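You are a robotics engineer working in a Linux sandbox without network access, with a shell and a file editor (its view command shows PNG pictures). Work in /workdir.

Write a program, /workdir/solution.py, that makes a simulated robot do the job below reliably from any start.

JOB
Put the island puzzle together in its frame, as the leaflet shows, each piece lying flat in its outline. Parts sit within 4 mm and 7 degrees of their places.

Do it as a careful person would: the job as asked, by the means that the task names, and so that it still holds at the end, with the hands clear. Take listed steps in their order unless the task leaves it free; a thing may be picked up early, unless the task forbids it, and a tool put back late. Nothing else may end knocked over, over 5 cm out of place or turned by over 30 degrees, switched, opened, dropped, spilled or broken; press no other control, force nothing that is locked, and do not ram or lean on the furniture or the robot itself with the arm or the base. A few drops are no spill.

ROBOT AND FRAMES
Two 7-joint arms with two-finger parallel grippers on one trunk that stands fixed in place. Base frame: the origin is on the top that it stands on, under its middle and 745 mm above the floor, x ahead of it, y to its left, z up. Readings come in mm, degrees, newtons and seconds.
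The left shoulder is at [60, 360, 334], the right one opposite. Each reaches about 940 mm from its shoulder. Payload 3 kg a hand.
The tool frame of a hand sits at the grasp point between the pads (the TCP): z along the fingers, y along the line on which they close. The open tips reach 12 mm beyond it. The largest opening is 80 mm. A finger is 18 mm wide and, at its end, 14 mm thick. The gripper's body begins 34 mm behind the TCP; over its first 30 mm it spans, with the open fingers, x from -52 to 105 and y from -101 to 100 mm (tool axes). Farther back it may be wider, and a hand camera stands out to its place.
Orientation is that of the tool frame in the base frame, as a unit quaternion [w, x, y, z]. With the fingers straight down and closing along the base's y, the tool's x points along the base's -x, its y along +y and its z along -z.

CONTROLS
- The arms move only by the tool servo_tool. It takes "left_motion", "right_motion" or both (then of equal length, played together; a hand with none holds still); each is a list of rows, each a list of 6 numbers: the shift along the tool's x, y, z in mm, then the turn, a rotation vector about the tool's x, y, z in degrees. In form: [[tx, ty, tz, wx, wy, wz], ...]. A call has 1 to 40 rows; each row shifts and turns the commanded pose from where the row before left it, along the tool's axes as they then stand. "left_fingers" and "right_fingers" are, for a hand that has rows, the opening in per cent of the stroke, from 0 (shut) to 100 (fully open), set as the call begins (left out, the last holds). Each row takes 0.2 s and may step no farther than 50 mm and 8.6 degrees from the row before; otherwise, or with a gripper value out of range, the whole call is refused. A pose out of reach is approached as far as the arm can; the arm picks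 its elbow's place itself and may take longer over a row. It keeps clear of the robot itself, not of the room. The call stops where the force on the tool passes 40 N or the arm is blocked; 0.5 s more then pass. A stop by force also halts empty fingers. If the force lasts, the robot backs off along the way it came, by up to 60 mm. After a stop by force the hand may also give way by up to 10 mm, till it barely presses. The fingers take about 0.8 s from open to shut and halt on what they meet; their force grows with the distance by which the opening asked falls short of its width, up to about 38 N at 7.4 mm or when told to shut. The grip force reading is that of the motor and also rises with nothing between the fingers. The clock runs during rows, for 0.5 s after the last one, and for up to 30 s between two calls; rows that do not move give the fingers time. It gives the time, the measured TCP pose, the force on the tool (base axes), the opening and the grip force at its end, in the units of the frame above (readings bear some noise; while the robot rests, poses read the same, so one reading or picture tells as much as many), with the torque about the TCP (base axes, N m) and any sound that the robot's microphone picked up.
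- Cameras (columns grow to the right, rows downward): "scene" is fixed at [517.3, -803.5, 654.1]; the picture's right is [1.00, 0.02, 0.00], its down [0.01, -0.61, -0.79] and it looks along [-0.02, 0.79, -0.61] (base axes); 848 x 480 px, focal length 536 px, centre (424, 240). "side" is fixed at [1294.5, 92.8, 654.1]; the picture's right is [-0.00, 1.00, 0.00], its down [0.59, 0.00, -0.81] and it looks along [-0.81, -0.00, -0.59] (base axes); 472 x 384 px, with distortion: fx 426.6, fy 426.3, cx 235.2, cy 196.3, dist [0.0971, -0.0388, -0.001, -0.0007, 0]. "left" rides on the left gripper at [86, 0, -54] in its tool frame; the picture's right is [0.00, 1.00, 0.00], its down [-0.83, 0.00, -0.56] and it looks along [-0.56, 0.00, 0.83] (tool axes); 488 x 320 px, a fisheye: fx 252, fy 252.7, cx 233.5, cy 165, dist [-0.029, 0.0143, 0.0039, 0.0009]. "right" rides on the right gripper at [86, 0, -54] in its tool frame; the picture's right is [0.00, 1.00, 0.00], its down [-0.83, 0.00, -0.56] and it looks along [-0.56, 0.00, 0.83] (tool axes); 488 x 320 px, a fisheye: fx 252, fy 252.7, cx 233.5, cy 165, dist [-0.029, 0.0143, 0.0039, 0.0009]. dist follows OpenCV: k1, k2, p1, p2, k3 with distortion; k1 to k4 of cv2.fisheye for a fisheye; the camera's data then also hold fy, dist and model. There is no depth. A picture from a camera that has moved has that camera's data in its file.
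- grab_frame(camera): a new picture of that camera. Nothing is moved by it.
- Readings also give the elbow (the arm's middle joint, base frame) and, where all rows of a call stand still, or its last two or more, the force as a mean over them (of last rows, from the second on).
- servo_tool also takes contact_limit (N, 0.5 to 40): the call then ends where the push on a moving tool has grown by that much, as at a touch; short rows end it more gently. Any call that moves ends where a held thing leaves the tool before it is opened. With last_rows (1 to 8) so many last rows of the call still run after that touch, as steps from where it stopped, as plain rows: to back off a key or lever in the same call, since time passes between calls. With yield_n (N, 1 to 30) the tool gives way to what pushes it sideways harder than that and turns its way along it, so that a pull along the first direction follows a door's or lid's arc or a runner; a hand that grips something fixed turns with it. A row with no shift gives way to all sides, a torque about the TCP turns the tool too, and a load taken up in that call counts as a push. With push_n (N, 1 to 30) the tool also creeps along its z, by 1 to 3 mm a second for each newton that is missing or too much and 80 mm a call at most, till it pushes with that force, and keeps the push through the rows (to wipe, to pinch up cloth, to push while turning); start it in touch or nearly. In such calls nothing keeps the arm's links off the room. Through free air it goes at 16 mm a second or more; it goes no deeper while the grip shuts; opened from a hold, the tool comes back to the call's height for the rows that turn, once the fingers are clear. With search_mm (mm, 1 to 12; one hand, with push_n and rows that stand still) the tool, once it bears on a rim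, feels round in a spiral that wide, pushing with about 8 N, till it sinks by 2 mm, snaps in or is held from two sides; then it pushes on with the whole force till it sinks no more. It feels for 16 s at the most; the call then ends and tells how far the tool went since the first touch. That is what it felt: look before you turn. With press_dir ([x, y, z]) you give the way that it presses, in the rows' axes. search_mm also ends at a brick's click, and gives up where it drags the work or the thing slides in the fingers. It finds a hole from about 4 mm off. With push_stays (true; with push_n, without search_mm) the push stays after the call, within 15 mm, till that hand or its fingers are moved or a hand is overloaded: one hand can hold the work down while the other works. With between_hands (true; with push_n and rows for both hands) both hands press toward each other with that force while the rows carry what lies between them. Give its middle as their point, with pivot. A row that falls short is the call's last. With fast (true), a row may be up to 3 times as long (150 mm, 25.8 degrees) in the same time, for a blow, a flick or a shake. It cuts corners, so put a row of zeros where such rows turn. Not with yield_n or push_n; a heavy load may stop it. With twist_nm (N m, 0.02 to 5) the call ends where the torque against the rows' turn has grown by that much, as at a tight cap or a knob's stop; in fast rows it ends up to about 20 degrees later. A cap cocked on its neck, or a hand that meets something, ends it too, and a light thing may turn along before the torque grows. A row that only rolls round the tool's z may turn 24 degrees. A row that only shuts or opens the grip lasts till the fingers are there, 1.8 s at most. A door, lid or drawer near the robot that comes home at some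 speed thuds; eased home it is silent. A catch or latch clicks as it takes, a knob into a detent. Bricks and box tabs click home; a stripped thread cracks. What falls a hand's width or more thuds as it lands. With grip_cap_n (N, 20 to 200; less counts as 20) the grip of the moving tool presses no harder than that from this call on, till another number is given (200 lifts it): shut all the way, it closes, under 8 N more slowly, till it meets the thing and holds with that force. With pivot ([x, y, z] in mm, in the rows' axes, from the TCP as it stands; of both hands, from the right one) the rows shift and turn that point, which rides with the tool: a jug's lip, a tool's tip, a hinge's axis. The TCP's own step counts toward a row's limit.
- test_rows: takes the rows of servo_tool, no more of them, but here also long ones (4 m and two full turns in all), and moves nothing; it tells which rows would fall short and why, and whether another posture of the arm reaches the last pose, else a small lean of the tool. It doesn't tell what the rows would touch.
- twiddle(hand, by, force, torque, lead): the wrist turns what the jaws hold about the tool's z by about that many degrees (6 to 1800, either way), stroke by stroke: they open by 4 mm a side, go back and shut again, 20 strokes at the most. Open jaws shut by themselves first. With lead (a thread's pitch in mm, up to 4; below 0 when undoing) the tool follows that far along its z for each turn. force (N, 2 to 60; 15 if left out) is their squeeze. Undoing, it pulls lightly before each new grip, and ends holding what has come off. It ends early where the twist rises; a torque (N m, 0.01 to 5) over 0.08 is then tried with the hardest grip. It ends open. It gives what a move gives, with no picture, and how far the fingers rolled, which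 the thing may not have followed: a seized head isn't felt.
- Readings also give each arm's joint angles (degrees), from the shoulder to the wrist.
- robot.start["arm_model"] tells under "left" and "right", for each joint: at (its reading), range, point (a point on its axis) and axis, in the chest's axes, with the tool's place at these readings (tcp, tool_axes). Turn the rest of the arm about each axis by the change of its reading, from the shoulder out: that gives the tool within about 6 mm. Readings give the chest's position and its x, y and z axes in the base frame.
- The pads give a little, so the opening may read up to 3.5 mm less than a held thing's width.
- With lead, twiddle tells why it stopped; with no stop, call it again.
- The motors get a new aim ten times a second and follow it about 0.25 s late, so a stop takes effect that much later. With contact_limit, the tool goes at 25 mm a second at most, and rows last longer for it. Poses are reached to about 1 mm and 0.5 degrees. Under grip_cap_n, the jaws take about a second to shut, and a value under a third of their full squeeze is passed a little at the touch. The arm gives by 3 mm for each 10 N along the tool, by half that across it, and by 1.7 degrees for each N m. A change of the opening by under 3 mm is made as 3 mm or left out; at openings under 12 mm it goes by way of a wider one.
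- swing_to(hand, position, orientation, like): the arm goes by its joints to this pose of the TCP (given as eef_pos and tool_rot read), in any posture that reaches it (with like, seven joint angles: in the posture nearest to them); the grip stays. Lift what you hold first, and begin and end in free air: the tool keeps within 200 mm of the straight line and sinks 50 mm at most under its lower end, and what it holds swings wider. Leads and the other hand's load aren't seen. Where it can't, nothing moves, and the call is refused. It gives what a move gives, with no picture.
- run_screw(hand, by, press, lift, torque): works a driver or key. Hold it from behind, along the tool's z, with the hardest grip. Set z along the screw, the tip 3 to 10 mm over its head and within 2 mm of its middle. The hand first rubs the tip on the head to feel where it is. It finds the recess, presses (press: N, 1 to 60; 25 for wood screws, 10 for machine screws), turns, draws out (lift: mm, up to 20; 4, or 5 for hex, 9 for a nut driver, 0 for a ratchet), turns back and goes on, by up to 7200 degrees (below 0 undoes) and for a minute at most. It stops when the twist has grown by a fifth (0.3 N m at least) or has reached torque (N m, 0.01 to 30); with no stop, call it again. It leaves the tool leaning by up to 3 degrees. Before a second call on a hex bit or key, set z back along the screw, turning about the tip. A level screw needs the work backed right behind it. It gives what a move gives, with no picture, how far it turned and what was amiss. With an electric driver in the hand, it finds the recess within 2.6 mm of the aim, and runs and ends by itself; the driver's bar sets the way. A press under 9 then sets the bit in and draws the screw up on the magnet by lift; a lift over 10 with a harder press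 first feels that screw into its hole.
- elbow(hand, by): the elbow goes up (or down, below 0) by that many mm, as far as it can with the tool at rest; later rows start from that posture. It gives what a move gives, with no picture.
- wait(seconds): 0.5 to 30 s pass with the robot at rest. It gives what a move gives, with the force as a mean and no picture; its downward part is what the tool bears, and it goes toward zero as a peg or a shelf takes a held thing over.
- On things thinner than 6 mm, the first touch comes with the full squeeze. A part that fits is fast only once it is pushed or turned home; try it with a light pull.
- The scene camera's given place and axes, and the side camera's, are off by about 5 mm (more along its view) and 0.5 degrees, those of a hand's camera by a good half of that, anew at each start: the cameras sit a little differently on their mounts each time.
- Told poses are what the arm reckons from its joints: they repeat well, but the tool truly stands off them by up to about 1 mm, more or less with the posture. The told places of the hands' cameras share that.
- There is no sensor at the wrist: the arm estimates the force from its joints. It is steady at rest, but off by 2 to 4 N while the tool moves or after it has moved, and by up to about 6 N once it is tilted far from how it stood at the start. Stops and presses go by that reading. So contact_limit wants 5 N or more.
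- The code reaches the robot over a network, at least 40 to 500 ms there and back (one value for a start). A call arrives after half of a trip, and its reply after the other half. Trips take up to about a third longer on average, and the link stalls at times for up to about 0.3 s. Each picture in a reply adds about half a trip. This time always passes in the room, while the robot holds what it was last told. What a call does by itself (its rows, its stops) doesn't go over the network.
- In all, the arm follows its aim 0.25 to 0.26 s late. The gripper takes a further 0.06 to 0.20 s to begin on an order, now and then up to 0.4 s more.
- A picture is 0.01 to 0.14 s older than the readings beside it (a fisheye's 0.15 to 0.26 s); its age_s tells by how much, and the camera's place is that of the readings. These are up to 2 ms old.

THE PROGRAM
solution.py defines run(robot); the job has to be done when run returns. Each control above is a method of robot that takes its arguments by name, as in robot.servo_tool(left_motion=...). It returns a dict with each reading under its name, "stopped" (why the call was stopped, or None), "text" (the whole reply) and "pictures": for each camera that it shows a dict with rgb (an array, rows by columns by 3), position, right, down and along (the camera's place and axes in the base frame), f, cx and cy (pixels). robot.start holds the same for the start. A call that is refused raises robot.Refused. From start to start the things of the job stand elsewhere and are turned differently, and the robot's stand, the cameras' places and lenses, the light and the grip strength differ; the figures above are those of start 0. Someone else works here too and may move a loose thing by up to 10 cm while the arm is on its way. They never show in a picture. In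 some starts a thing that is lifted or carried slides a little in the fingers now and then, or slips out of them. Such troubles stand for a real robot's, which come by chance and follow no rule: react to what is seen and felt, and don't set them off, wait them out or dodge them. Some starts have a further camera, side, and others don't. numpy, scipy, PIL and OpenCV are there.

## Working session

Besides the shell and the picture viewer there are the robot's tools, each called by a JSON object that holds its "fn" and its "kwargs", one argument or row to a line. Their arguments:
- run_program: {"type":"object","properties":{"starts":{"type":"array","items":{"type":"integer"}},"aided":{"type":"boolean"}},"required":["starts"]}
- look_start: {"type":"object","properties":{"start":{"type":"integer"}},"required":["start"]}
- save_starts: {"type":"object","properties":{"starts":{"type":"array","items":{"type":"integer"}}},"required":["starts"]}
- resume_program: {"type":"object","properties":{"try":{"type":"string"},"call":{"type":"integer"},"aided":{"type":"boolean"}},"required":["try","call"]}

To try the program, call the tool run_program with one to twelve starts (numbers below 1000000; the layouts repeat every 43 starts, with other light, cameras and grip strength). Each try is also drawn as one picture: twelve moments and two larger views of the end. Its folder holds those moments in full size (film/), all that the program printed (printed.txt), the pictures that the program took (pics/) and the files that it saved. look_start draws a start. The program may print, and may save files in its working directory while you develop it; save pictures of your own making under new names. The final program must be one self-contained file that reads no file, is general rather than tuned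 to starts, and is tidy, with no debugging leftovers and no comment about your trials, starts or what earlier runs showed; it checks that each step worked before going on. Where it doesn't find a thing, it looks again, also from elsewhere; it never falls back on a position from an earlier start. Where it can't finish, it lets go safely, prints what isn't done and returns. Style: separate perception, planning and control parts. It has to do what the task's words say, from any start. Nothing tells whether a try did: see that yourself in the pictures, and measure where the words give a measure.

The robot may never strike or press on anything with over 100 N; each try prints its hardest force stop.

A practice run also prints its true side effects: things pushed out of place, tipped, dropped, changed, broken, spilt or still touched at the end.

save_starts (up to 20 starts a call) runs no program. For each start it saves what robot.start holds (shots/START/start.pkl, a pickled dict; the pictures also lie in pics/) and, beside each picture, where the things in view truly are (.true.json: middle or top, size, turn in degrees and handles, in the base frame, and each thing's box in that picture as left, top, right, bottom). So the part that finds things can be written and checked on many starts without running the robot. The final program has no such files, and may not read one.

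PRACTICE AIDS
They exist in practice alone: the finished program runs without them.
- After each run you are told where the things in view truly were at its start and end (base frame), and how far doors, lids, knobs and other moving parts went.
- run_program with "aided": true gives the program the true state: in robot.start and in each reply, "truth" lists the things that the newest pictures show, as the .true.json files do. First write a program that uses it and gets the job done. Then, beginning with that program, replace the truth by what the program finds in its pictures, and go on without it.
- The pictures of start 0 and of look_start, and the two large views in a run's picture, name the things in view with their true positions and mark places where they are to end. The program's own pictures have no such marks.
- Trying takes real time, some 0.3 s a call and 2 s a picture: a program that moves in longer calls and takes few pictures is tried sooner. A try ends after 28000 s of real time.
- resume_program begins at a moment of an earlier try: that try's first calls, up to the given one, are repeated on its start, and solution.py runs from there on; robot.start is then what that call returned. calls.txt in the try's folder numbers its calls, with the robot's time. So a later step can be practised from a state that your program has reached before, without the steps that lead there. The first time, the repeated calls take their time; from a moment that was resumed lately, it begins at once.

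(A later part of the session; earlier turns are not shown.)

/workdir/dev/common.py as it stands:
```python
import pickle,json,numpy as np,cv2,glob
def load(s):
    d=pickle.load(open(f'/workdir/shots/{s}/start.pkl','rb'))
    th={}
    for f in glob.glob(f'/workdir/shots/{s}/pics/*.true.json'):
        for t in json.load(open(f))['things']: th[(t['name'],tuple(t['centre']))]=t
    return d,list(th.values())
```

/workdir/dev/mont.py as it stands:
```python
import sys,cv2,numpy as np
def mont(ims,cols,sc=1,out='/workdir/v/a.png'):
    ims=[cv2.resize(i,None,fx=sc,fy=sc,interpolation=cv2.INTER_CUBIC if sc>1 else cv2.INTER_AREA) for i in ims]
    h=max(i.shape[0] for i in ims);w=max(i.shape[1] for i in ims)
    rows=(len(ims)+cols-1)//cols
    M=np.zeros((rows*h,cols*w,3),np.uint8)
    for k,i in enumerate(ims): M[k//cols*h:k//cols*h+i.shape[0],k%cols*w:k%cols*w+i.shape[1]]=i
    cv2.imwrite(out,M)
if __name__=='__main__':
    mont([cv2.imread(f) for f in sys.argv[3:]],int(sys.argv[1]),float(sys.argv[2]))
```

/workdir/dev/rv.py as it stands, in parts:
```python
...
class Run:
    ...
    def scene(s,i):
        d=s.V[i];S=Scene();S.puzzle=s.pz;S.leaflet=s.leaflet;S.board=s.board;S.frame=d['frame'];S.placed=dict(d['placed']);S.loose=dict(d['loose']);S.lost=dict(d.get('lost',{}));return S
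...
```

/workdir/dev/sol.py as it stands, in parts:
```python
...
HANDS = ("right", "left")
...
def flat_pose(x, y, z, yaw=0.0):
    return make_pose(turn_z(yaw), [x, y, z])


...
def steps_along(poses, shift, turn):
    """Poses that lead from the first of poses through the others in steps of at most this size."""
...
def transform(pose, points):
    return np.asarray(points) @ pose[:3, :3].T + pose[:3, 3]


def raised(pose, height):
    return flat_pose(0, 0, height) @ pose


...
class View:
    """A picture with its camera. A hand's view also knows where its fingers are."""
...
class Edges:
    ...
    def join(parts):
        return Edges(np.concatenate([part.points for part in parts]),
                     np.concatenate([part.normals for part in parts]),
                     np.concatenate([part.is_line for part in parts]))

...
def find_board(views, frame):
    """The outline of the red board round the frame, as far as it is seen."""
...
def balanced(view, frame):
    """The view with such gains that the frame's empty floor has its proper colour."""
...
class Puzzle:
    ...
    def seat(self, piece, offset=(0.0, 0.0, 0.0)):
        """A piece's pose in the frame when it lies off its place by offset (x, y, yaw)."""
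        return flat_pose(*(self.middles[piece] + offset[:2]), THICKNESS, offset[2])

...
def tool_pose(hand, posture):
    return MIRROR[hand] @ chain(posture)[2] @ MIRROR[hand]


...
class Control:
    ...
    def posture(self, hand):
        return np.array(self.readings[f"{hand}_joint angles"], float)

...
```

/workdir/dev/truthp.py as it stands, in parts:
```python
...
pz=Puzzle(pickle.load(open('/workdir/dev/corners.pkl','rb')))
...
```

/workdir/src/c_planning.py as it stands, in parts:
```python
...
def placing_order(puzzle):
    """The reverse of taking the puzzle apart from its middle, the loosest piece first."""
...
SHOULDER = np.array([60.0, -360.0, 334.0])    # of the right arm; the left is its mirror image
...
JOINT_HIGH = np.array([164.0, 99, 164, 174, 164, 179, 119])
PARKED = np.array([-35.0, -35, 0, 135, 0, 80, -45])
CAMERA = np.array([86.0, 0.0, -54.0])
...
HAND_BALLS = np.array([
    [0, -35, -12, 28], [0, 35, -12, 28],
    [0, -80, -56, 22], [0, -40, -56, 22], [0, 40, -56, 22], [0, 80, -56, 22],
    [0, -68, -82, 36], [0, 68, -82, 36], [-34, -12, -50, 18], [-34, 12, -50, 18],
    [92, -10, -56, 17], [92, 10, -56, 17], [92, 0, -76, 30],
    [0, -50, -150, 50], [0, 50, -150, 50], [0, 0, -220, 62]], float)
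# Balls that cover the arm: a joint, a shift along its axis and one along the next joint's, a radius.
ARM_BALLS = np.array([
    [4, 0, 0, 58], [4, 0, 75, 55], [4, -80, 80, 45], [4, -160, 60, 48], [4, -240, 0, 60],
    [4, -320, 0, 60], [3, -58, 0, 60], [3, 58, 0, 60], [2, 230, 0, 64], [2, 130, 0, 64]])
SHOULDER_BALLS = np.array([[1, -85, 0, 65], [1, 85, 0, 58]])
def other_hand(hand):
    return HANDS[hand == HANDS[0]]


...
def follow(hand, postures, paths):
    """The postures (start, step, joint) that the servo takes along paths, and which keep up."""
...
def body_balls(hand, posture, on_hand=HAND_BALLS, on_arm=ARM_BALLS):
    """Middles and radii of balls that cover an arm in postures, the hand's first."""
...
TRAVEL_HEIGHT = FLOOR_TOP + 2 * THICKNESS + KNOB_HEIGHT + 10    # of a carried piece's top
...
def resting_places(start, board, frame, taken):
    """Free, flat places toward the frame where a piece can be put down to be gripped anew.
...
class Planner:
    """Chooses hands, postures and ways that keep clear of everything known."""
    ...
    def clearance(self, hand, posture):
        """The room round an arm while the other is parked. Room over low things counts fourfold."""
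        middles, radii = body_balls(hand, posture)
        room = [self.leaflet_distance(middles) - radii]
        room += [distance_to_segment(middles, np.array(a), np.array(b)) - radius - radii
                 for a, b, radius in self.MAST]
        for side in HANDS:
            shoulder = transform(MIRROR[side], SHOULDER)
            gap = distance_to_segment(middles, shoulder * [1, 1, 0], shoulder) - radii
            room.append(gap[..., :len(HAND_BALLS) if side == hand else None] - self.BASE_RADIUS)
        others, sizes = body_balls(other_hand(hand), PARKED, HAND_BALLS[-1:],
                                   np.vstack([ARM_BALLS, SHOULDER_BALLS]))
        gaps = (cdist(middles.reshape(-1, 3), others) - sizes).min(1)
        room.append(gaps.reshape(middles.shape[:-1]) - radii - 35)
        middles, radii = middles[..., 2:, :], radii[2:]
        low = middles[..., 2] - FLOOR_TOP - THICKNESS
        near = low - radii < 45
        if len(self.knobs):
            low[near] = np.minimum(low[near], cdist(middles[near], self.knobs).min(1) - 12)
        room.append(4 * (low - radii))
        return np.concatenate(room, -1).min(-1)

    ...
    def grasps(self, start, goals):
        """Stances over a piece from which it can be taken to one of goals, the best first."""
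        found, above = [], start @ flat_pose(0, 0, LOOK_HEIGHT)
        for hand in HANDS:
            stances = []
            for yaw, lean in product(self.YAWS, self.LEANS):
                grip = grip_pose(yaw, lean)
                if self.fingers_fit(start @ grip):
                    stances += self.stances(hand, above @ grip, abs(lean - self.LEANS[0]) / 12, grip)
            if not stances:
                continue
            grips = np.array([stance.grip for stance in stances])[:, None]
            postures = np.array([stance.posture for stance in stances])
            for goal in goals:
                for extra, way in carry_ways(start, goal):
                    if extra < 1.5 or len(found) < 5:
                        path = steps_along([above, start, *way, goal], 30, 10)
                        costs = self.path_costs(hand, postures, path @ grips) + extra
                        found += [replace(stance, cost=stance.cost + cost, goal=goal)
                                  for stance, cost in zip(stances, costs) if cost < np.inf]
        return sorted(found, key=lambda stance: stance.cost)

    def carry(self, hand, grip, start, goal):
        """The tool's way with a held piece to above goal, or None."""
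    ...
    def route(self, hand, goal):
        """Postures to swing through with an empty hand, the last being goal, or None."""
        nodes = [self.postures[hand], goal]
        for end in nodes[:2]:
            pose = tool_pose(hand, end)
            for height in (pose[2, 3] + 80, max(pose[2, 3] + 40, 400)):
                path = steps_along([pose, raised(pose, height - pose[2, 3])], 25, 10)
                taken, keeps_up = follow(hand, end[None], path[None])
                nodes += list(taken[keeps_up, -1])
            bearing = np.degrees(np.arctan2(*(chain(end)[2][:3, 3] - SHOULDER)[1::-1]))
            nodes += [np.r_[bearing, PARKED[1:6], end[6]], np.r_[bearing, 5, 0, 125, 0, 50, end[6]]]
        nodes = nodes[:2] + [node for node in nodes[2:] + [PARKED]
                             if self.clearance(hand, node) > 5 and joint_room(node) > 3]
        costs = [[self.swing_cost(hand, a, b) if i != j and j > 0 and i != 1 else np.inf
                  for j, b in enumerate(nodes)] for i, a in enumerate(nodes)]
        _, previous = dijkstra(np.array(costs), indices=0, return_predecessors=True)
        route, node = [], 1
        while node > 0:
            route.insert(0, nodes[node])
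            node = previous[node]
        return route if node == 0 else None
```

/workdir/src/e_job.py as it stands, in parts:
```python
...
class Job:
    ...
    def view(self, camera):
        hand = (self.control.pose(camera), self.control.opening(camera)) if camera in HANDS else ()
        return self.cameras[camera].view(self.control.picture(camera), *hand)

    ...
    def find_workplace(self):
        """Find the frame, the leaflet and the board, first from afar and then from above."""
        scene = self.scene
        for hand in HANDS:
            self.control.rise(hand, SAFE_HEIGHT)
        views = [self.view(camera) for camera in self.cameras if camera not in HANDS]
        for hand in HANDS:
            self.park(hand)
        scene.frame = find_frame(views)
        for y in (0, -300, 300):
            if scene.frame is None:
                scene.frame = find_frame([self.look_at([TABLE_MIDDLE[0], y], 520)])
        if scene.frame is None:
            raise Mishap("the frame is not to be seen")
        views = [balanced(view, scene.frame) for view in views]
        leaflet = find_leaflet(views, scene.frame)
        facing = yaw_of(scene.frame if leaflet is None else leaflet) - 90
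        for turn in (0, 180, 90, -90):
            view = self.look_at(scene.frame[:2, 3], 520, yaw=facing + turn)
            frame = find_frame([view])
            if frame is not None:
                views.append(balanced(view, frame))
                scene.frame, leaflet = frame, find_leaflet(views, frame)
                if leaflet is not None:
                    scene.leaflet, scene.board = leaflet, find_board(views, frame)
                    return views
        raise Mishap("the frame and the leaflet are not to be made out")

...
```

```bash
cd /workdir && cat dev/log.py dev/build.sh dev/t7.py dev/rv.py dev/truthp.py
```

```text
# ---- dev logging (not in the final file)
import pickle as _pk, time as _time, traceback as _tb
np.set_printoptions(suppress=True, precision=2, linewidth=200)
_LOG = []; _VIEWS = []; _J = [None]; _EV = []
def _log(*a):
    j = _J[0]; _LOG.append(f"[{j.control.readings['time_s'] if j else 0:7.1f} v{len(_VIEWS)-1}] " + " ".join(str(x) for x in a))
def _p6(p): return np.r_[p[:3, 3], yaw_of(p), tilt_of(p)]
def _wrap(owner, name, after):
    old = owner[name] if isinstance(owner, dict) else getattr(owner, name)
    def new(*a, **k):
        try: r = old(*a, **k)
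        except Mishap as m:
            if not hasattr(m, 'seen'): _log('MISHAP in', name, m)
            m.seen = 1; raise
        after(r, *a, **k); return r
    if isinstance(owner, dict): owner[name] = new
    else: setattr(owner, name, new)
def _view(r, j, cam):
    pic = dict(r.picture); pic['rgb'] = cv2.imencode('.png', pic['rgb'])[1]; S = j.scene
    _VIEWS.append(dict(cam=cam, picture=pic, corr=j.cameras[cam].correction, gains=r.gains, tool=r.tool, opening=r.opening, frame=S.frame, placed=dict(S.placed), loose=dict(S.loose), lost=dict(S.lost)))
    if j.hold: _VIEWS[-1]['held'] = (j.hold.piece, j.hold.grip, 'held' in _VIEWS[-2])
_wrap(Job, 'view', _view)
def _mv(r, c, h, poses, pace, guarded=False):
    R = c.readings; _log('  move', h, poses[-1][:3, 3], 'err', (c.pose(h) - poses[-1])[:3, 3], round(norm(step_between(c.pose(h), poses[-1])[3:]), 2), 'F', R[h + '_ft_force'], R[h + '_wrist_torque'], R[h + '_opening'], 'g' * guarded, '' if r else 'SHORT', R['stopped'] or '')
_wrap(Control, 'move', _mv)
_wrap(Control, 'swing', lambda r, c, h, route, pose: _log('  swing', h, len(route), pose[:3, 3], c.posture(h), 'dq', abs(c.posture(h) - route[-1]).max().round(1)))
_wrap(Control, 'set_fingers', lambda r, c, h, o: o == 0 and _log('  fingers', h, o, c.opening(h), c.readings[h + '_gripper_force'], c.readings[h + '_ft_force']))
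def _sv(r, c, *a, **k):
    for l in c.readings['text'].split('\n'):
        if 'sound' in l.lower() or 'heard' in l.lower(): _log('SOUND', l)
_wrap(Control, 'servo', _sv)
_wrap(Job, 'go_to', lambda r, j, s: _log('goto', r.hand, 'cost', round(r.cost, 1), 'of', len(s), 'lean', round(np.degrees(np.arcsin(r.pose[2, 0]))), '' if r.goal is None else ('STAGE', r.goal[:3, 3])))
_wrap(Scene, 'note_pieces', lambda r, S, v: _log('known', len(S.poses())))
def _rec(r, S, v, spot):
    q, fit = max(r, key=lambda f: f[1].support)
    rival = max([o.support for n, o in r if n != q or not is_near(o.pose, fit.pose, 20, 25)], default=0)
    if fit.seen > .9: _log('  rec', q, _p6(fit.pose).round(), round(fit.support, 2), round(rival, 2))
_wrap(Scene, 'recognise', _rec)
_wrap(Face, 'seek', lambda r, f, v, s, k: _log('SEEK', s, _p6(r.pose), round(r.support, 2), round(float(f.likeness(v, r.pose)), 2)))
_wrap(Job, 'approach', lambda r, j, p, v: _log('approached', p, _p6(j.scene.loose[p])))
_wrap(Job, 'find_workplace', lambda r, j: _log('frame', _p6(j.scene.frame), 'leaflet', transform(j.scene.leaflet, [0, 96, 0]), yaw_of(j.scene.leaflet)))
for _n in ('move_on', 'prepare', 'find_frame_again', 'inspect', 'park'): _wrap(Job, _n, lambda *a, **k: None)
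_G = globals()
_wrap(_G, 'calibrate', lambda r, s, g: _log('calib', step_between(np.eye(4), r[0]), _p6(r[1]), round(r[2], 2)))
_wrap(Scene, 'fit_frame', lambda r, S, v, g, *a, **k: _log('  framefit', step_between(g, r.pose), round(r.support, 2), round(r.seen, 2)))
def _fh(r, f, v, g, m):
    d = step_between(g, r.pose); _log('  held', 'SLID' if not m and norm(d) > .1 or m and norm(d[:3]) > 1.5 else '', d, 'intool', step_between(v.tool @ motion([0, 0, 0, 0, 180, 0]), r.pose)[:3], round(r.support, 2), round(r.seen, 2))
_wrap(Face, 'fit_held', _fh)
_LAST = [None]
_wrap(_G, 'fit_edges', lambda r, *a, **k: _LAST.__setitem__(0, r))
_wrap(Scene, 'seen_offset', lambda r, S, v, f, p, d, c=None: d > 1 and _log('  seat', p, r, 'want', _J[0].packing[p][:2], round(_LAST[0].support, 2), round(_LAST[0].seen, 2)))
_ERR = {}
_wrap(Scene, 'seat_error', lambda r, S, p, s: (_ERR.__setitem__(p, r), _log('error', p, r)))
_wrap(Job, 'sight_entry', lambda r, j: _log('entry', j.hold.piece, *best_entry(j.scene.puzzle, j.hold.piece, j.scene.placed)))
_wrap(Job, '__init__', lambda r, j, robot: _J.__setitem__(0, j))
_run = run
def run(robot):
    t = _time.time()
    try: _run(robot)
    except Exception: print(_tb.format_exc()[-1500:])
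    j = _J[0]; S = j.scene
    open('log.txt', 'w').write("\n".join(_LOG) + "\n")
    faces = S.puzzle and [(f.marks.points, f.marks.normals, f.dots, f.tints) for f in S.puzzle.faces]
    _pk.dump(dict(views=_VIEWS, corners=S.puzzle and S.puzzle.corners, leaflet=S.leaflet, board=S.board, faces=faces), open('views.pkl', 'wb'))
    E = [e for e in _ERR.values() if e is not None]
    print('robot s', j.control.readings['time_s'], 'real s', round(_time.time() - t), 'views', len(_VIEWS), *[f'{k} {sum(k in l for l in _LOG)}' for k in ('SHORT', 'MISHAP', 'SLID', 'SEEK', 'STAGE')], 'worst', E and abs(np.array(E)).max(0))
cd /workdir; cat src/[a-e]_*.py > dev/sol.py; cp dev/sol.py solution.py; [ -n "$1" ] && cat dev/$1.py >> solution.py; true
from truthp import *
import sys,time
order=placing_order(pz);print(order);print(packing(pz,order)[order].T)
for s in map(int,sys.argv[1:]):
    F,L,P=layout(s);post={h:PARKED for h in HANDS};print('start',s,len(P))
    placed=[]
    for p in order:
        if p not in P: continue
        st=P.pop(p);kn=[transform(x,[0,0,13]) for x in list(P.values())+[F@pz.seat(k) for k in placed]]
        pl=Planner(post,L,kn);t=time.time();G=pl.grasps(st,F@pz.seat(p));t1=time.time();placed.append(p)
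        r=norm(st[:2,3]-SHOULDER[:2])
        if not G: print('  ',p,st[:3,3],round(r),'NONE');continue
        g=G[0];R=pl.route(g.hand,g.posture)
        lean=np.degrees(np.arcsin(g.grip[2,0]))
        print('  ',p,st[:3,3],round(r),len(G),g.hand,round(g.cost,1),round(lean),g.posture.round(),R and len(R),round(t1-t,1),round(time.time()-t1,1))
        post={h:PARKED for h in HANDS};post[g.hand]=g.posture
        pl=Planner(post,L,kn);q=follow(g.hand,g.posture[None],(steps_along([raised(st,55),st],30,10)@g.grip)[None])[0][0,-1];post[g.hand]=q
        w=pl.carry(g.hand,g.grip,st,F@pz.seat(p))
        post[g.hand]=follow(g.hand,q[None],steps_along([st@g.grip]+w+[raised(w[-1],50)],30,10)[None])[0][0,-1]
from draw import *
from mont import mont
import pickle,glob,time
np.set_printoptions(suppress=True,precision=2,linewidth=190)
class Run:
    def __init__(s,n,st='*'):
        s.dir=glob.glob(f'/workdir/runs/{n:03d}_start{st}')[0];D=pickle.load(open(s.dir+'/views.pkl','rb'));s.V=D['views'];s.pz=D['corners'] and Puzzle(D['corners']);s.leaflet=D['leaflet'];s.board=D['board']
        for f,x in zip(s.pz.faces if s.pz else [],D.get('faces') or []): f.marks=Edges(x[0],x[1],np.zeros(len(x[0]),bool));f.dots,f.tints=x[2:]
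        if n==8:
            for h in HANDS:
                I=[i for i,d in enumerate(s.V) if d['cam']==h];T=[s.view(i).told for i in I]
                M=motion(np.mean([step_between(s.V[i]['tool'],t) for i,t in zip(I,T)],0))
                for i,t in zip(I,T): s.V[i]['tool']=t@inv(M)
    def view(s,i):
        d=s.V[i];p=dict(d['picture']);p['rgb']=cv2.imdecode(p['rgb'],1);return View(p,d['corr'],d['gains'],d['tool'],d['opening'])
    def scene(s,i):
        d=s.V[i];S=Scene();S.puzzle=s.pz;S.leaflet=s.leaflet;S.board=s.board;S.frame=d['frame'];S.placed=dict(d['placed']);S.loose=dict(d['loose']);S.lost=dict(d.get('lost',{}));return S
    def im(s,i): return s.view(i).picture['rgb'][...,::-1].copy()
def g3(a): return cv2.cvtColor(np.clip(a,0,255).astype(np.uint8),cv2.COLOR_GRAY2BGR)
def lab(im,t):
    im=np.ascontiguousarray(im);cv2.putText(im,str(t),(4,16),0,.5,(255,255,255),1,cv2.LINE_AA);return im
from sol import *
from common import *
np.set_printoptions(suppress=True,precision=1,linewidth=170)
pz=Puzzle(pickle.load(open('/workdir/dev/corners.pkl','rb')))
def layout(s):
    d,th=load(s);T=[x for x in th if x['name']=='puzzle frame'][0];F=flat_pose(*T['centre'][:2],FLOOR_TOP,T['yaw'])
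    V=[View(p,np.eye(4),np.ones(3)) for k,p in d['pictures'].items() if k in('scene','side')]
    TL=[x for x in th if 'leaflet' in x['name']]
    L=flat_pose(*TL[0]['centre'][:2],0,TL[0]['yaw'])@flat_pose(0,-96,0) if TL else find_leaflet([balanced(v,F) for v in V],F)
    P={}
    for t in th:
        if 'piece' in t['name']:
            p=min(pz.pieces,key=lambda p:norm(np.ptp(pz.faces[p].shape,axis=0)-t['size'][:2]))
            c=(pz.faces[p].shape.min(0)+pz.faces[p].shape.max(0))/2
            P[p]=flat_pose(*t['centre'][:2],t['centre'][2]-6,t['yaw'])@flat_pose(*-c,0)
    return F,L,P
```

```bash
cd /workdir && nproc && free -g | head -2 && python - <<'E'
import re
p='src/c_planning.py';s=open(p).read()
s=s.replace("[0, -50, -150, 50], [0, 50, -150, 50], [0, 0, -220, 62]], float)","[0, -50, -150, 50], [0, 50, -150, 50], [0, 0, -255, 45], [0, 0, -220, 62]], float)")
open(p,'w').write(s)
E
sh dev/build.sh log
cat > dev/t7.py <<'E'
from truthp import *
import sys,time
from multiprocessing import Pool
order=placing_order(pz)
LAY=pickle.load(open('/workdir/dev/lay.pkl','rb'))
def board(s,F):
    d,th=load(s);V=[balanced(View(p,np.eye(4),np.ones(3)),F) for k,p in d['pictures'].items() if k in('scene','side')]
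    return find_board(V,F)
def one(s):
    F,L,P=LAY[s];P=dict(P);B=board(s,F);post={h:PARKED for h in HANDS};out=[];costs=[];T=0
    placed=[]
    for p in order:
        if p not in P: continue
        st=P.pop(p);oth={**P,**{k:F@pz.seat(k) for k in placed}};kn=np.reshape([transform(x,[0,0,13]) for x in oth.values()],(-1,3));placed.append(p)
        for stage in range(4):
            pl=Planner(post,L,kn);t=time.time();goal=F@pz.seat(p);G=[replace(g,goal=None) for g in pl.grasps(st,[goal])]
            if not G or G[0].cost>7:
                G+=[replace(g,cost=g.cost+3) for g in pl.grasps(st,resting_places(st,B,F,[(pz.faces[k].shape,x) for k,x in oth.items()]))]
            G.sort(key=lambda g:g.cost);T=max(T,time.time()-t)
            r=[round(norm(st[:2,3]-SHOULDER[:2]*[1,k])) for k in(1,-1)]
            if not G: out.append(f'   {p} {st[:3,3]} {r} NONE');break
            for i,g in enumerate(G[:12]):
                R=pl.route(g.hand,g.posture)
                if R: break
            back=pl.route(other_hand(g.hand),PARKED)
            lean=np.degrees(np.arcsin(g.grip[2,0]));costs.append(round(g.cost))
            if g.cost>8 or not R or i or g.goal is not None or not back: out.append(f'   {p} {st[:3,3]} {r} n{len(G)} i{i} {g.hand} c{g.cost:.1f} lean{lean:.0f} {g.posture.round()} R{R and len(R)} back{back and len(back)} {"" if g.goal is None else g.goal[:3,3]}')
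            post={h:PARKED for h in HANDS};post[g.hand]=g.posture
            pl=Planner(post,L,kn);q=follow(g.hand,g.posture[None],(steps_along([st@flat_pose(0,0,55),st,raised(st,max(TRAVEL_HEIGHT-st[2,3],15))],30,10)@g.grip)[None])[0][0,-1];post[g.hand]=q
            up=raised(st,max(TRAVEL_HEIGHT-st[2,3],15))
            w=pl.carry(g.hand,g.grip,up,goal if g.goal is None else g.goal)
            if w is None: out.append(f'   {p} NOCARRY');break
            tk,ok=follow(g.hand,q[None],steps_along([up@g.grip]+w+[raised(w[-1],115-w[-1][2,3])],30,10)[None]);post[g.hand]=tk[0,-1]
            if not ok[0]: out.append(f'   {p} NORISE')
            if g.goal is None: break
            st=g.goal
    return f'start {s} costs {costs} tmax {T:.1f}\n'+''.join(o+'\n' for o in out)
if __name__=='__main__':
    with Pool(4) as pool:
        for r in pool.imap(one,map(int,sys.argv[1:])): print(r,end='',flush=True)
E
cd dev && export OMP_NUM_THREADS=1 OPENBLAS_NUM_THREADS=1 && time python t7.py $(seq 0 32) > o1.txt; cat o1.txt
```

```text
2
               total        used        free      shared  buff/cache   available
Mem:               3           0           3           0           0           3
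start 0 costs [1, 12, 4, 2, 1, 1, 7, 3, 6, 5, 2, 1, 2] tmax 5.9
   1 [ 188.4 -270.2   17. ] [157, 643] n109 i0 left c12.4 lean-22 [ 23.  59.  58. 104. -36.  45. -71.] R2 back1 
start 1 costs [2, 1, 2, 2, 1, 1, 2, 1, 3, 1, 2, 1, 3] tmax 3.4
start 2 costs [2, 8, 2, 1, 1, 2, 2, 1, 2, 1, 3, 3, 1] tmax 4.9
   1 [ 221.3 -251.8   12. ] [194, 633] n848 i0 left c8.0 lean27 [  35.   41.   32.  118.  -67.    6. -149.] R2 back1 
start 3 costs [1, 2, 1, 2, 1, 1, 2, 1, 3, 1, 2, 1, 3] tmax 3.0
start 4 costs [3, 2, 2, 2, 1, 8, 3, 1, 6, 1, 3, 1, 2] tmax 3.0
   11 [899.  212.3  17. ] [1016, 852] n76 i0 left c7.8 lean27 [  12.   64.   -3.   62.    3.   26. -179.] R2 back1 [774. 153.  17.]
start 5 costs [2, 4, 3, 2, 1, 1, 2, 1, 2, 1, 1, 3, 3] tmax 3.1
start 6 costs [3, 1, 3, 2, 1, 1, 3, 1, 3, 2, 4, 8, 1] tmax 4.7
start 7 costs [1, 2, 3, 2, 1, 1, 3, 1, 2, 1, 2, 1, 2] tmax 2.6
start 8 costs [1, 1, 3, 1, 1, 1, 4, 1, 6, 1, 3, 16, 2, 2] tmax 6.0
   3 [ 190.4 -310.2    8. ] [140, 683] n24 i0 left c16.1 lean-22 [ 31.  56.  49. 102. -34.  32. -47.] R2 back1 [ 294. -197.   17.]
start 9 costs [2, 2, 2, 1, 1, 1, 2, 3, 2, 7, 1, 2, 2] tmax 3.0
start 10 costs [1, 2, 1, 3, 1, 1, 11, 3, 3, 1, 2, 1, 2] tmax 5.3
   12 [ 90.4 -69.7   8. ] [292, 431] n329 i0 left c10.7 lean-22 [  71.   17.   10.  137.   14.   44. -155.] R2 back1 
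start 11 costs [3, 3, 1, 2, 1, 1, 2, 1, 2, 1, 3, 2, 1] tmax 2.7
start 12 costs [1, 1, 1, 2, 1, 1, 2, 1, 5, 3, 5, 2, 2] tmax 3.4
start 13 costs [1, 1, 1, 2, 1, 1, 8, 2, 4, 1, 2, 6, 2] tmax 5.8
   12 [ 151.5 -141.7   17. ] [237, 510] n463 i0 left c8.2 lean27 [ 37.  29.  36. 125.   9.  45.  52.] R2 back1 
start 14 costs [1, 2, 2, 2, 2, 1, 2, 1, 3, 1, 1, 1, 1] tmax 2.6
start 15 costs [5, 2, 3, 3, 3, 1, 1, 1, 2, 2, 2, 2, 1] tmax 3.0
start 16 costs [1, 2, 1, 2, 1, 1, 3, 1, 10, 3, 3, 2, 1] tmax 4.0
   5 [ 186.9 -249.3   17. ] [168, 622] n284 i0 left c10.2 lean35 [ 29.  50.  46. 104.  -1.  48.  73.] R2 back1 
start 17 costs [1, 1, 1, 2, 1, 1, 2, 1, 2, 1, 1, 1, 1] tmax 2.7
start 18 costs [1, 2, 1, 2, 1, 1, 2, 3, 3, 1, 2, 1, 1] tmax 2.7
start 19 costs [1, 3, 1, 2, 4, 1, 4, 1, 9, 1, 2, 1, 1] tmax 3.9
   5 [ 227.1 -338.4   11. ] [169, 718] n223 i0 left c9.1 lean35 [49. 61. 31. 71.  7. 65. 67.] R2 back1 
start 20 costs [3, 1, 3, 2, 3, 1, 2, 1, 2, 2, 3, 1, 1] tmax 3.3
start 21 costs [1, 2, 3, 2, 3, 1, 2, 1, 1, 1, 2, 1, 1] tmax 2.7
start 22 costs [1, 1, 2, 2, 1, 3, 2, 1, 1, 1, 2, 2, 3] tmax 2.7
start 23 costs [2, 3, 1, 2, 2, 1, 1, 1, 2, 3, 2, 2, 3] tmax 3.0
start 24 costs [3, 4, 2, 2, 1, 1, 5, 1, 11, 3, 4, 6, 2, 3] tmax 4.1
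   5 [ 231.  -319.6   14. ] [176, 701] n341 i0 left c11.4 lean35 [48. 65. 35. 64. -2. 77. 58.] R2 back1 [ 384. -117.   17.]
start 25 costs [1, 1, 1, 2, 1, 1, 2, 1, 2, 3, 2, 3, 2] tmax 2.6
start 26 costs [1, 2, 1, 2, 1, 1, 3, 1, 6, 1, 3, 1, 2] tmax 3.2
start 27 costs [4, 2, 2, 3, 6, 1, 9, 2, 12, 1, 3, 3, 3] tmax 4.2
   12 [ 153.4 -210.5   17. ] [176, 578] n398 i0 left c9.3 lean27 [ 27.  44.  49. 116.  -9.  41.  79.] R1 back1 
   5 [ 222.3 -450.3    8. ] [186, 826] n219 i0 right c11.6 lean35 [-36.  -4.   9. 170.  -2.  49.  -2.] R1 back1 
start 28 costs [2, 2, 1, 2, 1, 1, 2, 3, 2, 1, 3, 3, 1] tmax 2.6
start 29 costs [5, 1, 1, 2, 3, 1, 2, 1, 2, 1, 1, 2, 3] tmax 3.1
start 30 costs [1, 24, 3, 1, 2, 4, 1, 5, 2, 2, 2, 1, 1, 4] tmax 4.9
   1 [ 214.6 -359.8    8. ] [155, 736] n7 i6 right c24.3 lean-10 [-66.  16.  67. 164. 155. -19.  64.] RNone back1 [ 314. -237.   17.]
   1 NORISE
start 31 costs [2, 1, 2, 2, 2, 1, 1, 2, 2, 2, 2, 3, 2] tmax 3.1
start 32 costs [4, 2, 2, 3, 1, 1, 6, 1, 24, 5, 1, 2, 4, 3] tmax 2.3
   5 [ 213.3 -379.9   12. ] [155, 756] n14 i11 right c24.0 lean-16 [-65.  20.  57. 159. 158. -26.  46.] RNone back1 [ 293. -247.   17.]
   5 NORISE
real	5m36.043s
user	10m46.566s
sys	0m4.029s
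```

```bash
cd /workdir/dev && export OMP_NUM_THREADS=1 OPENBLAS_NUM_THREADS=1 && cat > t18.py <<'E'
from truthp import *
import sol,sys
LAY=pickle.load(open('/workdir/dev/lay.pkl','rb'))
cases=[(0,1),(2,1),(8,3),(10,12),(16,5),(19,5),(24,5),(27,12),(27,5),(30,1),(32,5)]
for park in ([0,-35,0,100,0,115,-45],[10,-35,0,100,0,115,-45],[-10,-35,0,100,0,115,-45]):
    sol.PARKED[:]=park;print(park,tool_pose('right',PARKED)[:3,3])
    for s,p in cases:
        F,L,P=LAY[s];P=dict(P);st=P.pop(p);kn=np.reshape([transform(x,[0,0,13]) for x in P.values()],(-1,3))
        pl=Planner({h:PARKED for h in HANDS},L,kn);G=pl.grasps(st,[F@pz.seat(p)])
        if not G: print('  ',s,p,'none');continue
        g=G[0];R=pl.route(g.hand,g.posture)
        print('  ',s,p,st[:3,3],len(G),g.hand,round(g.cost,1),round(np.degrees(np.arcsin(g.grip[2,0]))),g.posture.round(),R and len(R))
E
python t18.py
```

```text
[0, -35, 0, 100, 0, 115, -45] [ 347.5 -360.   670.2]
   0 1 [ 188.4 -270.2   17. ] 22 left 11.2 -16 [ 39.  42.  37. 112. -21.  27. -47.] 1
   2 1 [ 221.3 -251.8   12. ] 124 left 7.0 -16 [ 36.  40.  37. 116. -25.  23. -35.] 1
   8 3 [ 190.4 -310.2    8. ] 7 left 12.8 -22 [ 38.  50.  41. 103. -20.  29. -56.] 1
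   10 12 [ 90.4 -69.7   8. ] 34 left 11.4 -22 [  71.   17.   10.  137.   14.   44. -155.] 1
   16 5 [ 186.9 -249.3   17. ] 48 left 8.6 35 [49. 44. 25. 96. 15. 61. 52.] 1
   19 5 [ 227.1 -338.4   11. ] 32 left 9.4 35 [68. 56.  1. 70. 35. 70. 55.] 1
   24 5 [ 231.  -319.6   14. ] 53 left 10.1 35 [66. 44.  5. 94. 46. 45. 67.] 1
   27 12 [ 153.4 -210.5   17. ] 44 left 8.0 -22 [ 38.  33.  39. 129.  -1.  14. -62.] 1
   27 5 [ 222.3 -450.3    8. ] 7 right 12.0 35 [-36.  -4.   9. 170.  -2.  49.  -2.] 1
   30 1 [ 214.6 -359.8    8. ] 7 left 12.5 -22 [ 36.  64.  50.  85. -33.  42. -56.] 1
   32 5 [ 213.3 -379.9   12. ] 3 left 14.2 35 [ 44.  58.  38.  87.   4.  30. 103.] 1
[10, -35, 0, 100, 0, 115, -45] [ 343.1 -310.1  670.2]
   0 1 [ 188.4 -270.2   17. ] 23 left 10.9 -10 [ 45.  40.  33. 110. -22.  32. -44.] 1
   2 1 [ 221.3 -251.8   12. ] 129 left 6.7 -10 [ 41.  39.  33. 113. -26.  29. -32.] 1
   8 3 [ 190.4 -310.2    8. ] 7 left 12.1 -22 [ 39.  52.  41.  99. -15.  37. -74.] 1
   10 12 [ 90.4 -69.7   8. ] 36 left 11.4 -22 [  71.   17.   10.  137.   14.   44. -155.] 1
   16 5 [ 186.9 -249.3   17. ] 53 left 7.9 35 [67. 42.  4. 95. 31. 66. 43.] 1
   19 5 [ 227.1 -338.4   11. ] 39 left 9.3 35 [68. 56.  1. 70. 35. 70. 55.] 1
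   24 5 [ 231.  -319.6   14. ] 65 left 9.7 35 [ 68.  41.   5. 100.  55.  34.  73.] 1
   27 12 [ 153.4 -210.5   17. ] 58 left 7.7 -16 [ 49.  29.  29. 128.  -0.  18. -59.] 1
   27 5 [ 222.3 -450.3    8. ] 7 right 12.0 35 [-36.  -4.   9. 170.  -2.  49.  -2.] 1
   30 1 [ 214.6 -359.8    8. ] 12 left 11.3 -22 [ 41.  63.  45.  80. -22.  49. -77.] 1
   32 5 [ 213.3 -379.9   12. ] 3 left 12.8 35 [55. 53. 25. 86. 25. 32. 91.] 1
[-10, -35, 0, 100, 0, 115, -45] [ 343.1 -409.9  670.2]
   0 1 [ 188.4 -270.2   17. ] 15 left 11.5 -16 [ 37.  43.  40. 112. -26.  28. -44.] 1
   2 1 [ 221.3 -251.8   12. ] 100 left 7.7 -16 [ 26.  48.  48. 112. -36.  32. -44.] 1
   8 3 [ 190.4 -310.2    8. ] 7 left 13.4 -22 [ 34.  54.  46. 103. -29.  31. -50.] 1
   10 12 [ 90.4 -69.7   8. ] 33 left 11.5 -22 [  71.   17.   10.  137.   14.   44. -155.] 1
   16 5 [ 186.9 -249.3   17. ] 38 left 9.7 35 [36. 51. 41. 96. -0. 60. 61.] 1
   19 5 [ 227.1 -338.4   11. ] 28 left 9.4 35 [68. 56.  1. 70. 35. 70. 55.] 1
   24 5 [ 231.  -319.6   14. ] 45 left 10.2 35 [66. 44.  5. 94. 46. 45. 67.] 1
   27 12 [ 153.4 -210.5   17. ] 41 left 8.6 -22 [ 38.  33.  39. 129.  -1.  14. -62.] 1
   27 5 [ 222.3 -450.3    8. ] 7 right 11.9 35 [-36.  -4.   9. 170.  -2.  49.  -2.] 1
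   30 1 [ 214.6 -359.8    8. ] 6 left 13.7 -22 [ 31.  71.  59.  84. -47.  47. -50.] 1
   32 5 [ 213.3 -379.9   12. ] 1 right 19.3 -16 [  35.   17.  -48.  159. -158.  -27.  -32.] None
```

```bash
cd /workdir && ls shots/30/pics shots/32/pics; cat dev/mont.py; python - <<'E'
import cv2,numpy as np,glob
a=cv2.imread(glob.glob('/workdir/shots/30/pics/*scene.png')[0]);b=cv2.imread(glob.glob('/workdir/shots/30/pics/*side.png')[0])
b=cv2.resize(b,None,fx=480/384,fy=480/384)
cv2.imwrite('/workdir/v/a.png',np.hstack([a,b]))
E
```

```text
shots/30/pics:
000_left.json
000_left.png
000_left.true.json
000_right.json
000_right.png
000_right.true.json
000_scene.json
000_scene.png
000_scene.true.json
000_side.json
000_side.png
000_side.true.json

shots/32/pics:
000_left.json
000_left.png
000_left.true.json
000_right.json
000_right.png
000_right.true.json
000_scene.json
000_scene.png
000_scene.true.json
000_side.json
000_side.png
000_side.true.json
import sys,cv2,numpy as np
def mont(ims,cols,sc=1,out='/workdir/v/a.png'):
    ims=[cv2.resize(i,None,fx=sc,fy=sc,interpolation=cv2.INTER_CUBIC if sc>1 else cv2.INTER_AREA) for i in ims]
    h=max(i.shape[0] for i in ims);w=max(i.shape[1] for i in ims)
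    rows=(len(ims)+cols-1)//cols
    M=np.zeros((rows*h,cols*w,3),np.uint8)
    for k,i in enumerate(ims): M[k//cols*h:k//cols*h+i.shape[0],k%cols*w:k%cols*w+i.shape[1]]=i
    cv2.imwrite(out,M)
if __name__=='__main__':
    mont([cv2.imread(f) for f in sys.argv[3:]],int(sys.argv[1]),float(sys.argv[2]))
```

View /workdir/v/a.png

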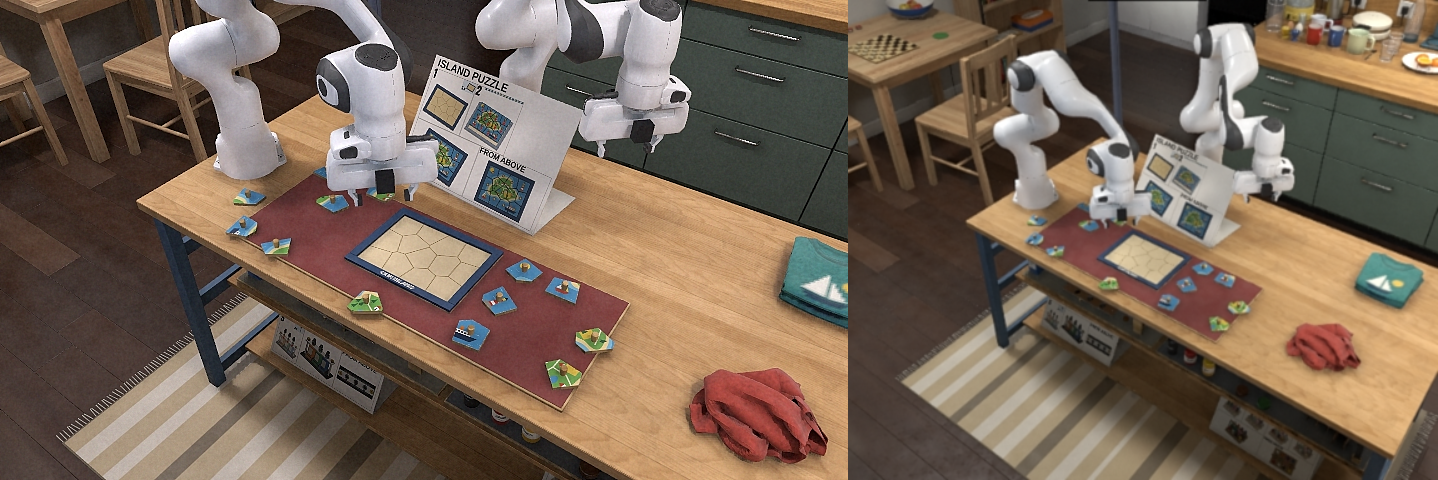

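```bash
cd /workdir && python - <<'E'
p='src/c_planning.py';s=open(p).read()
s=s.replace("PARKED = np.array([-35.0, -35, 0, 135, 0, 80, -45])","PARKED = np.array([8.0, -35, 0, 100, 0, 115, -45])\nFOLDED = ([-35, 0, 135, 0, 80], [5, 0, 125, 0, 50])    # joints 2 to 6 for swinging about the shoulder")
s=s.replace("[0, 0, -255, 45], [0, 0, -220, 62]], float)","[0, 0, -220, 62], [0, 0, -255, 45]], float)")
s=s.replace("""            nodes += [np.r_[bearing, PARKED[1:6], end[6]], np.r_[bearing, 5, 0, 125, 0, 50, end[6]]]
""","""            nodes += [np.r_[bearing, joints, end[6]] for joints in FOLDED]
""")
s=s.replace("""        others, sizes = body_balls(other_hand(hand), PARKED, HAND_BALLS[-1:],
                                   np.vstack([ARM_BALLS, SHOULDER_BALLS]))
""","""        others, sizes = body_balls(other_hand(hand), PARKED, on_arm=np.r_[ARM_BALLS, SHOULDER_BALLS])
""")
open(p,'w').write(s)
p='src/e_job.py';s=open(p).read()
s=s.replace("""        views = [self.view(camera) for camera in self.cameras if camera not in HANDS]
        for hand in HANDS:
            self.park(hand)
""","""        for hand in HANDS:
            self.park(hand)
        views = [self.view(camera) for camera in self.cameras if camera not in HANDS]
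""")
open(p,'w').write(s)
E
sh dev/build.sh log; cd dev && export OMP_NUM_THREADS=1 OPENBLAS_NUM_THREADS=1 && sed -i 's/Pool(4)/Pool(2)/' t7.py && time python t7.py 0 1 2 4 6 8 9 10 12 13 16 19 24 26 27 30 32 > o1.txt; cat o1.txt
```

```text
start 0 costs [1, 11, 3, 2, 1, 1, 6, 3, 6, 5, 2, 1, 2] tmax 3.1
   1 [ 188.4 -270.2   17. ] [157, 643] n302 i0 left c10.7 lean-10 [ 50.  38.  28. 111. -20.  29. -29.] R2 back1 
start 1 costs [2, 1, 2, 2, 1, 1, 2, 1, 3, 1, 2, 1, 3] tmax 1.8
start 2 costs [2, 6, 2, 1, 1, 2, 2, 1, 2, 1, 3, 3, 1] tmax 2.0
start 4 costs [3, 2, 2, 2, 1, 8, 3, 1, 3, 1, 3, 1, 2] tmax 1.6
   11 [899.  212.3  17. ] [1016, 852] n78 i0 left c7.7 lean27 [  12.   64.   -3.   62.    3.   26. -179.] R2 back1 [774. 153.  17.]
start 6 costs [3, 1, 3, 2, 1, 1, 2, 1, 3, 2, 4, 7, 1] tmax 1.8
start 8 costs [1, 1, 3, 1, 1, 1, 3, 1, 3, 1, 3, 12, 2] tmax 3.2
   3 [ 190.4 -310.2    8. ] [140, 683] n53 i0 left c12.3 lean-22 [ 37.  56.  45.  93. -19.  47. -86.] R2 back1 
start 9 costs [2, 2, 2, 1, 1, 1, 3, 3, 2, 7, 1, 2, 2] tmax 1.7
start 10 costs [1, 2, 1, 1, 1, 1, 11, 3, 1, 1, 2, 1, 2] tmax 3.1
   12 [ 90.4 -69.7   8. ] [292, 431] n332 i0 left c10.7 lean-22 [  71.   17.   10.  137.   14.   44. -155.] R2 back1 
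start 12 costs [1, 1, 1, 2, 1, 1, 2, 1, 4, 3, 4, 2, 2] tmax 1.9
start 13 costs [1, 1, 1, 1, 1, 1, 6, 2, 4, 1, 2, 4, 2] tmax 1.6
start 16 costs [1, 2, 1, 1, 1, 1, 3, 1, 8, 3, 3, 1, 1] tmax 2.6
start 19 costs [1, 3, 1, 1, 2, 1, 3, 1, 9, 1, 2, 1, 1] tmax 2.5
   5 [ 227.1 -338.4   11. ] [169, 718] n423 i0 left c8.8 lean35 [64. 51.  7. 81. 36. 56. 64.] R2 back1 
start 24 costs [3, 3, 2, 1, 1, 1, 4, 1, 10, 3, 3, 6, 3, 3] tmax 2.4
   5 [ 231.  -319.6   14. ] [176, 701] n689 i0 left c9.9 lean27 [65. 59. 10. 62. 10. 80. 40.] R2 back1 [ 384. -117.   17.]
start 26 costs [1, 2, 1, 1, 1, 1, 3, 1, 6, 1, 3, 1, 2] tmax 1.8
start 27 costs [4, 2, 2, 2, 4, 1, 8, 2, 12, 1, 3, 3, 3] tmax 2.6
   5 [ 222.3 -450.3    8. ] [186, 826] n197 i0 right c12.0 lean35 [-36.  -4.   9. 170.  -2.  49.  -2.] R1 back1 
start 30 costs [1, 11, 1, 1, 2, 1, 5, 1, 2, 2, 1, 1, 4] tmax 3.1
   1 [ 214.6 -359.8    8. ] [155, 736] n128 i0 left c11.4 lean-22 [ 39.  65.  49.  80. -28.  51. -74.] R2 back1 
start 32 costs [4, 2, 2, 2, 1, 1, 6, 1, 13, 3, 1, 2, 3, 3] tmax 2.7
   5 [ 213.3 -379.9   12. ] [155, 756] n55 i0 left c13.1 lean35 [55. 53. 25. 86. 25. 32. 91.] R2 back1 [ 293. -247.   17.]
real	3m24.586s
user	6m16.907s
sys	0m5.023s
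```

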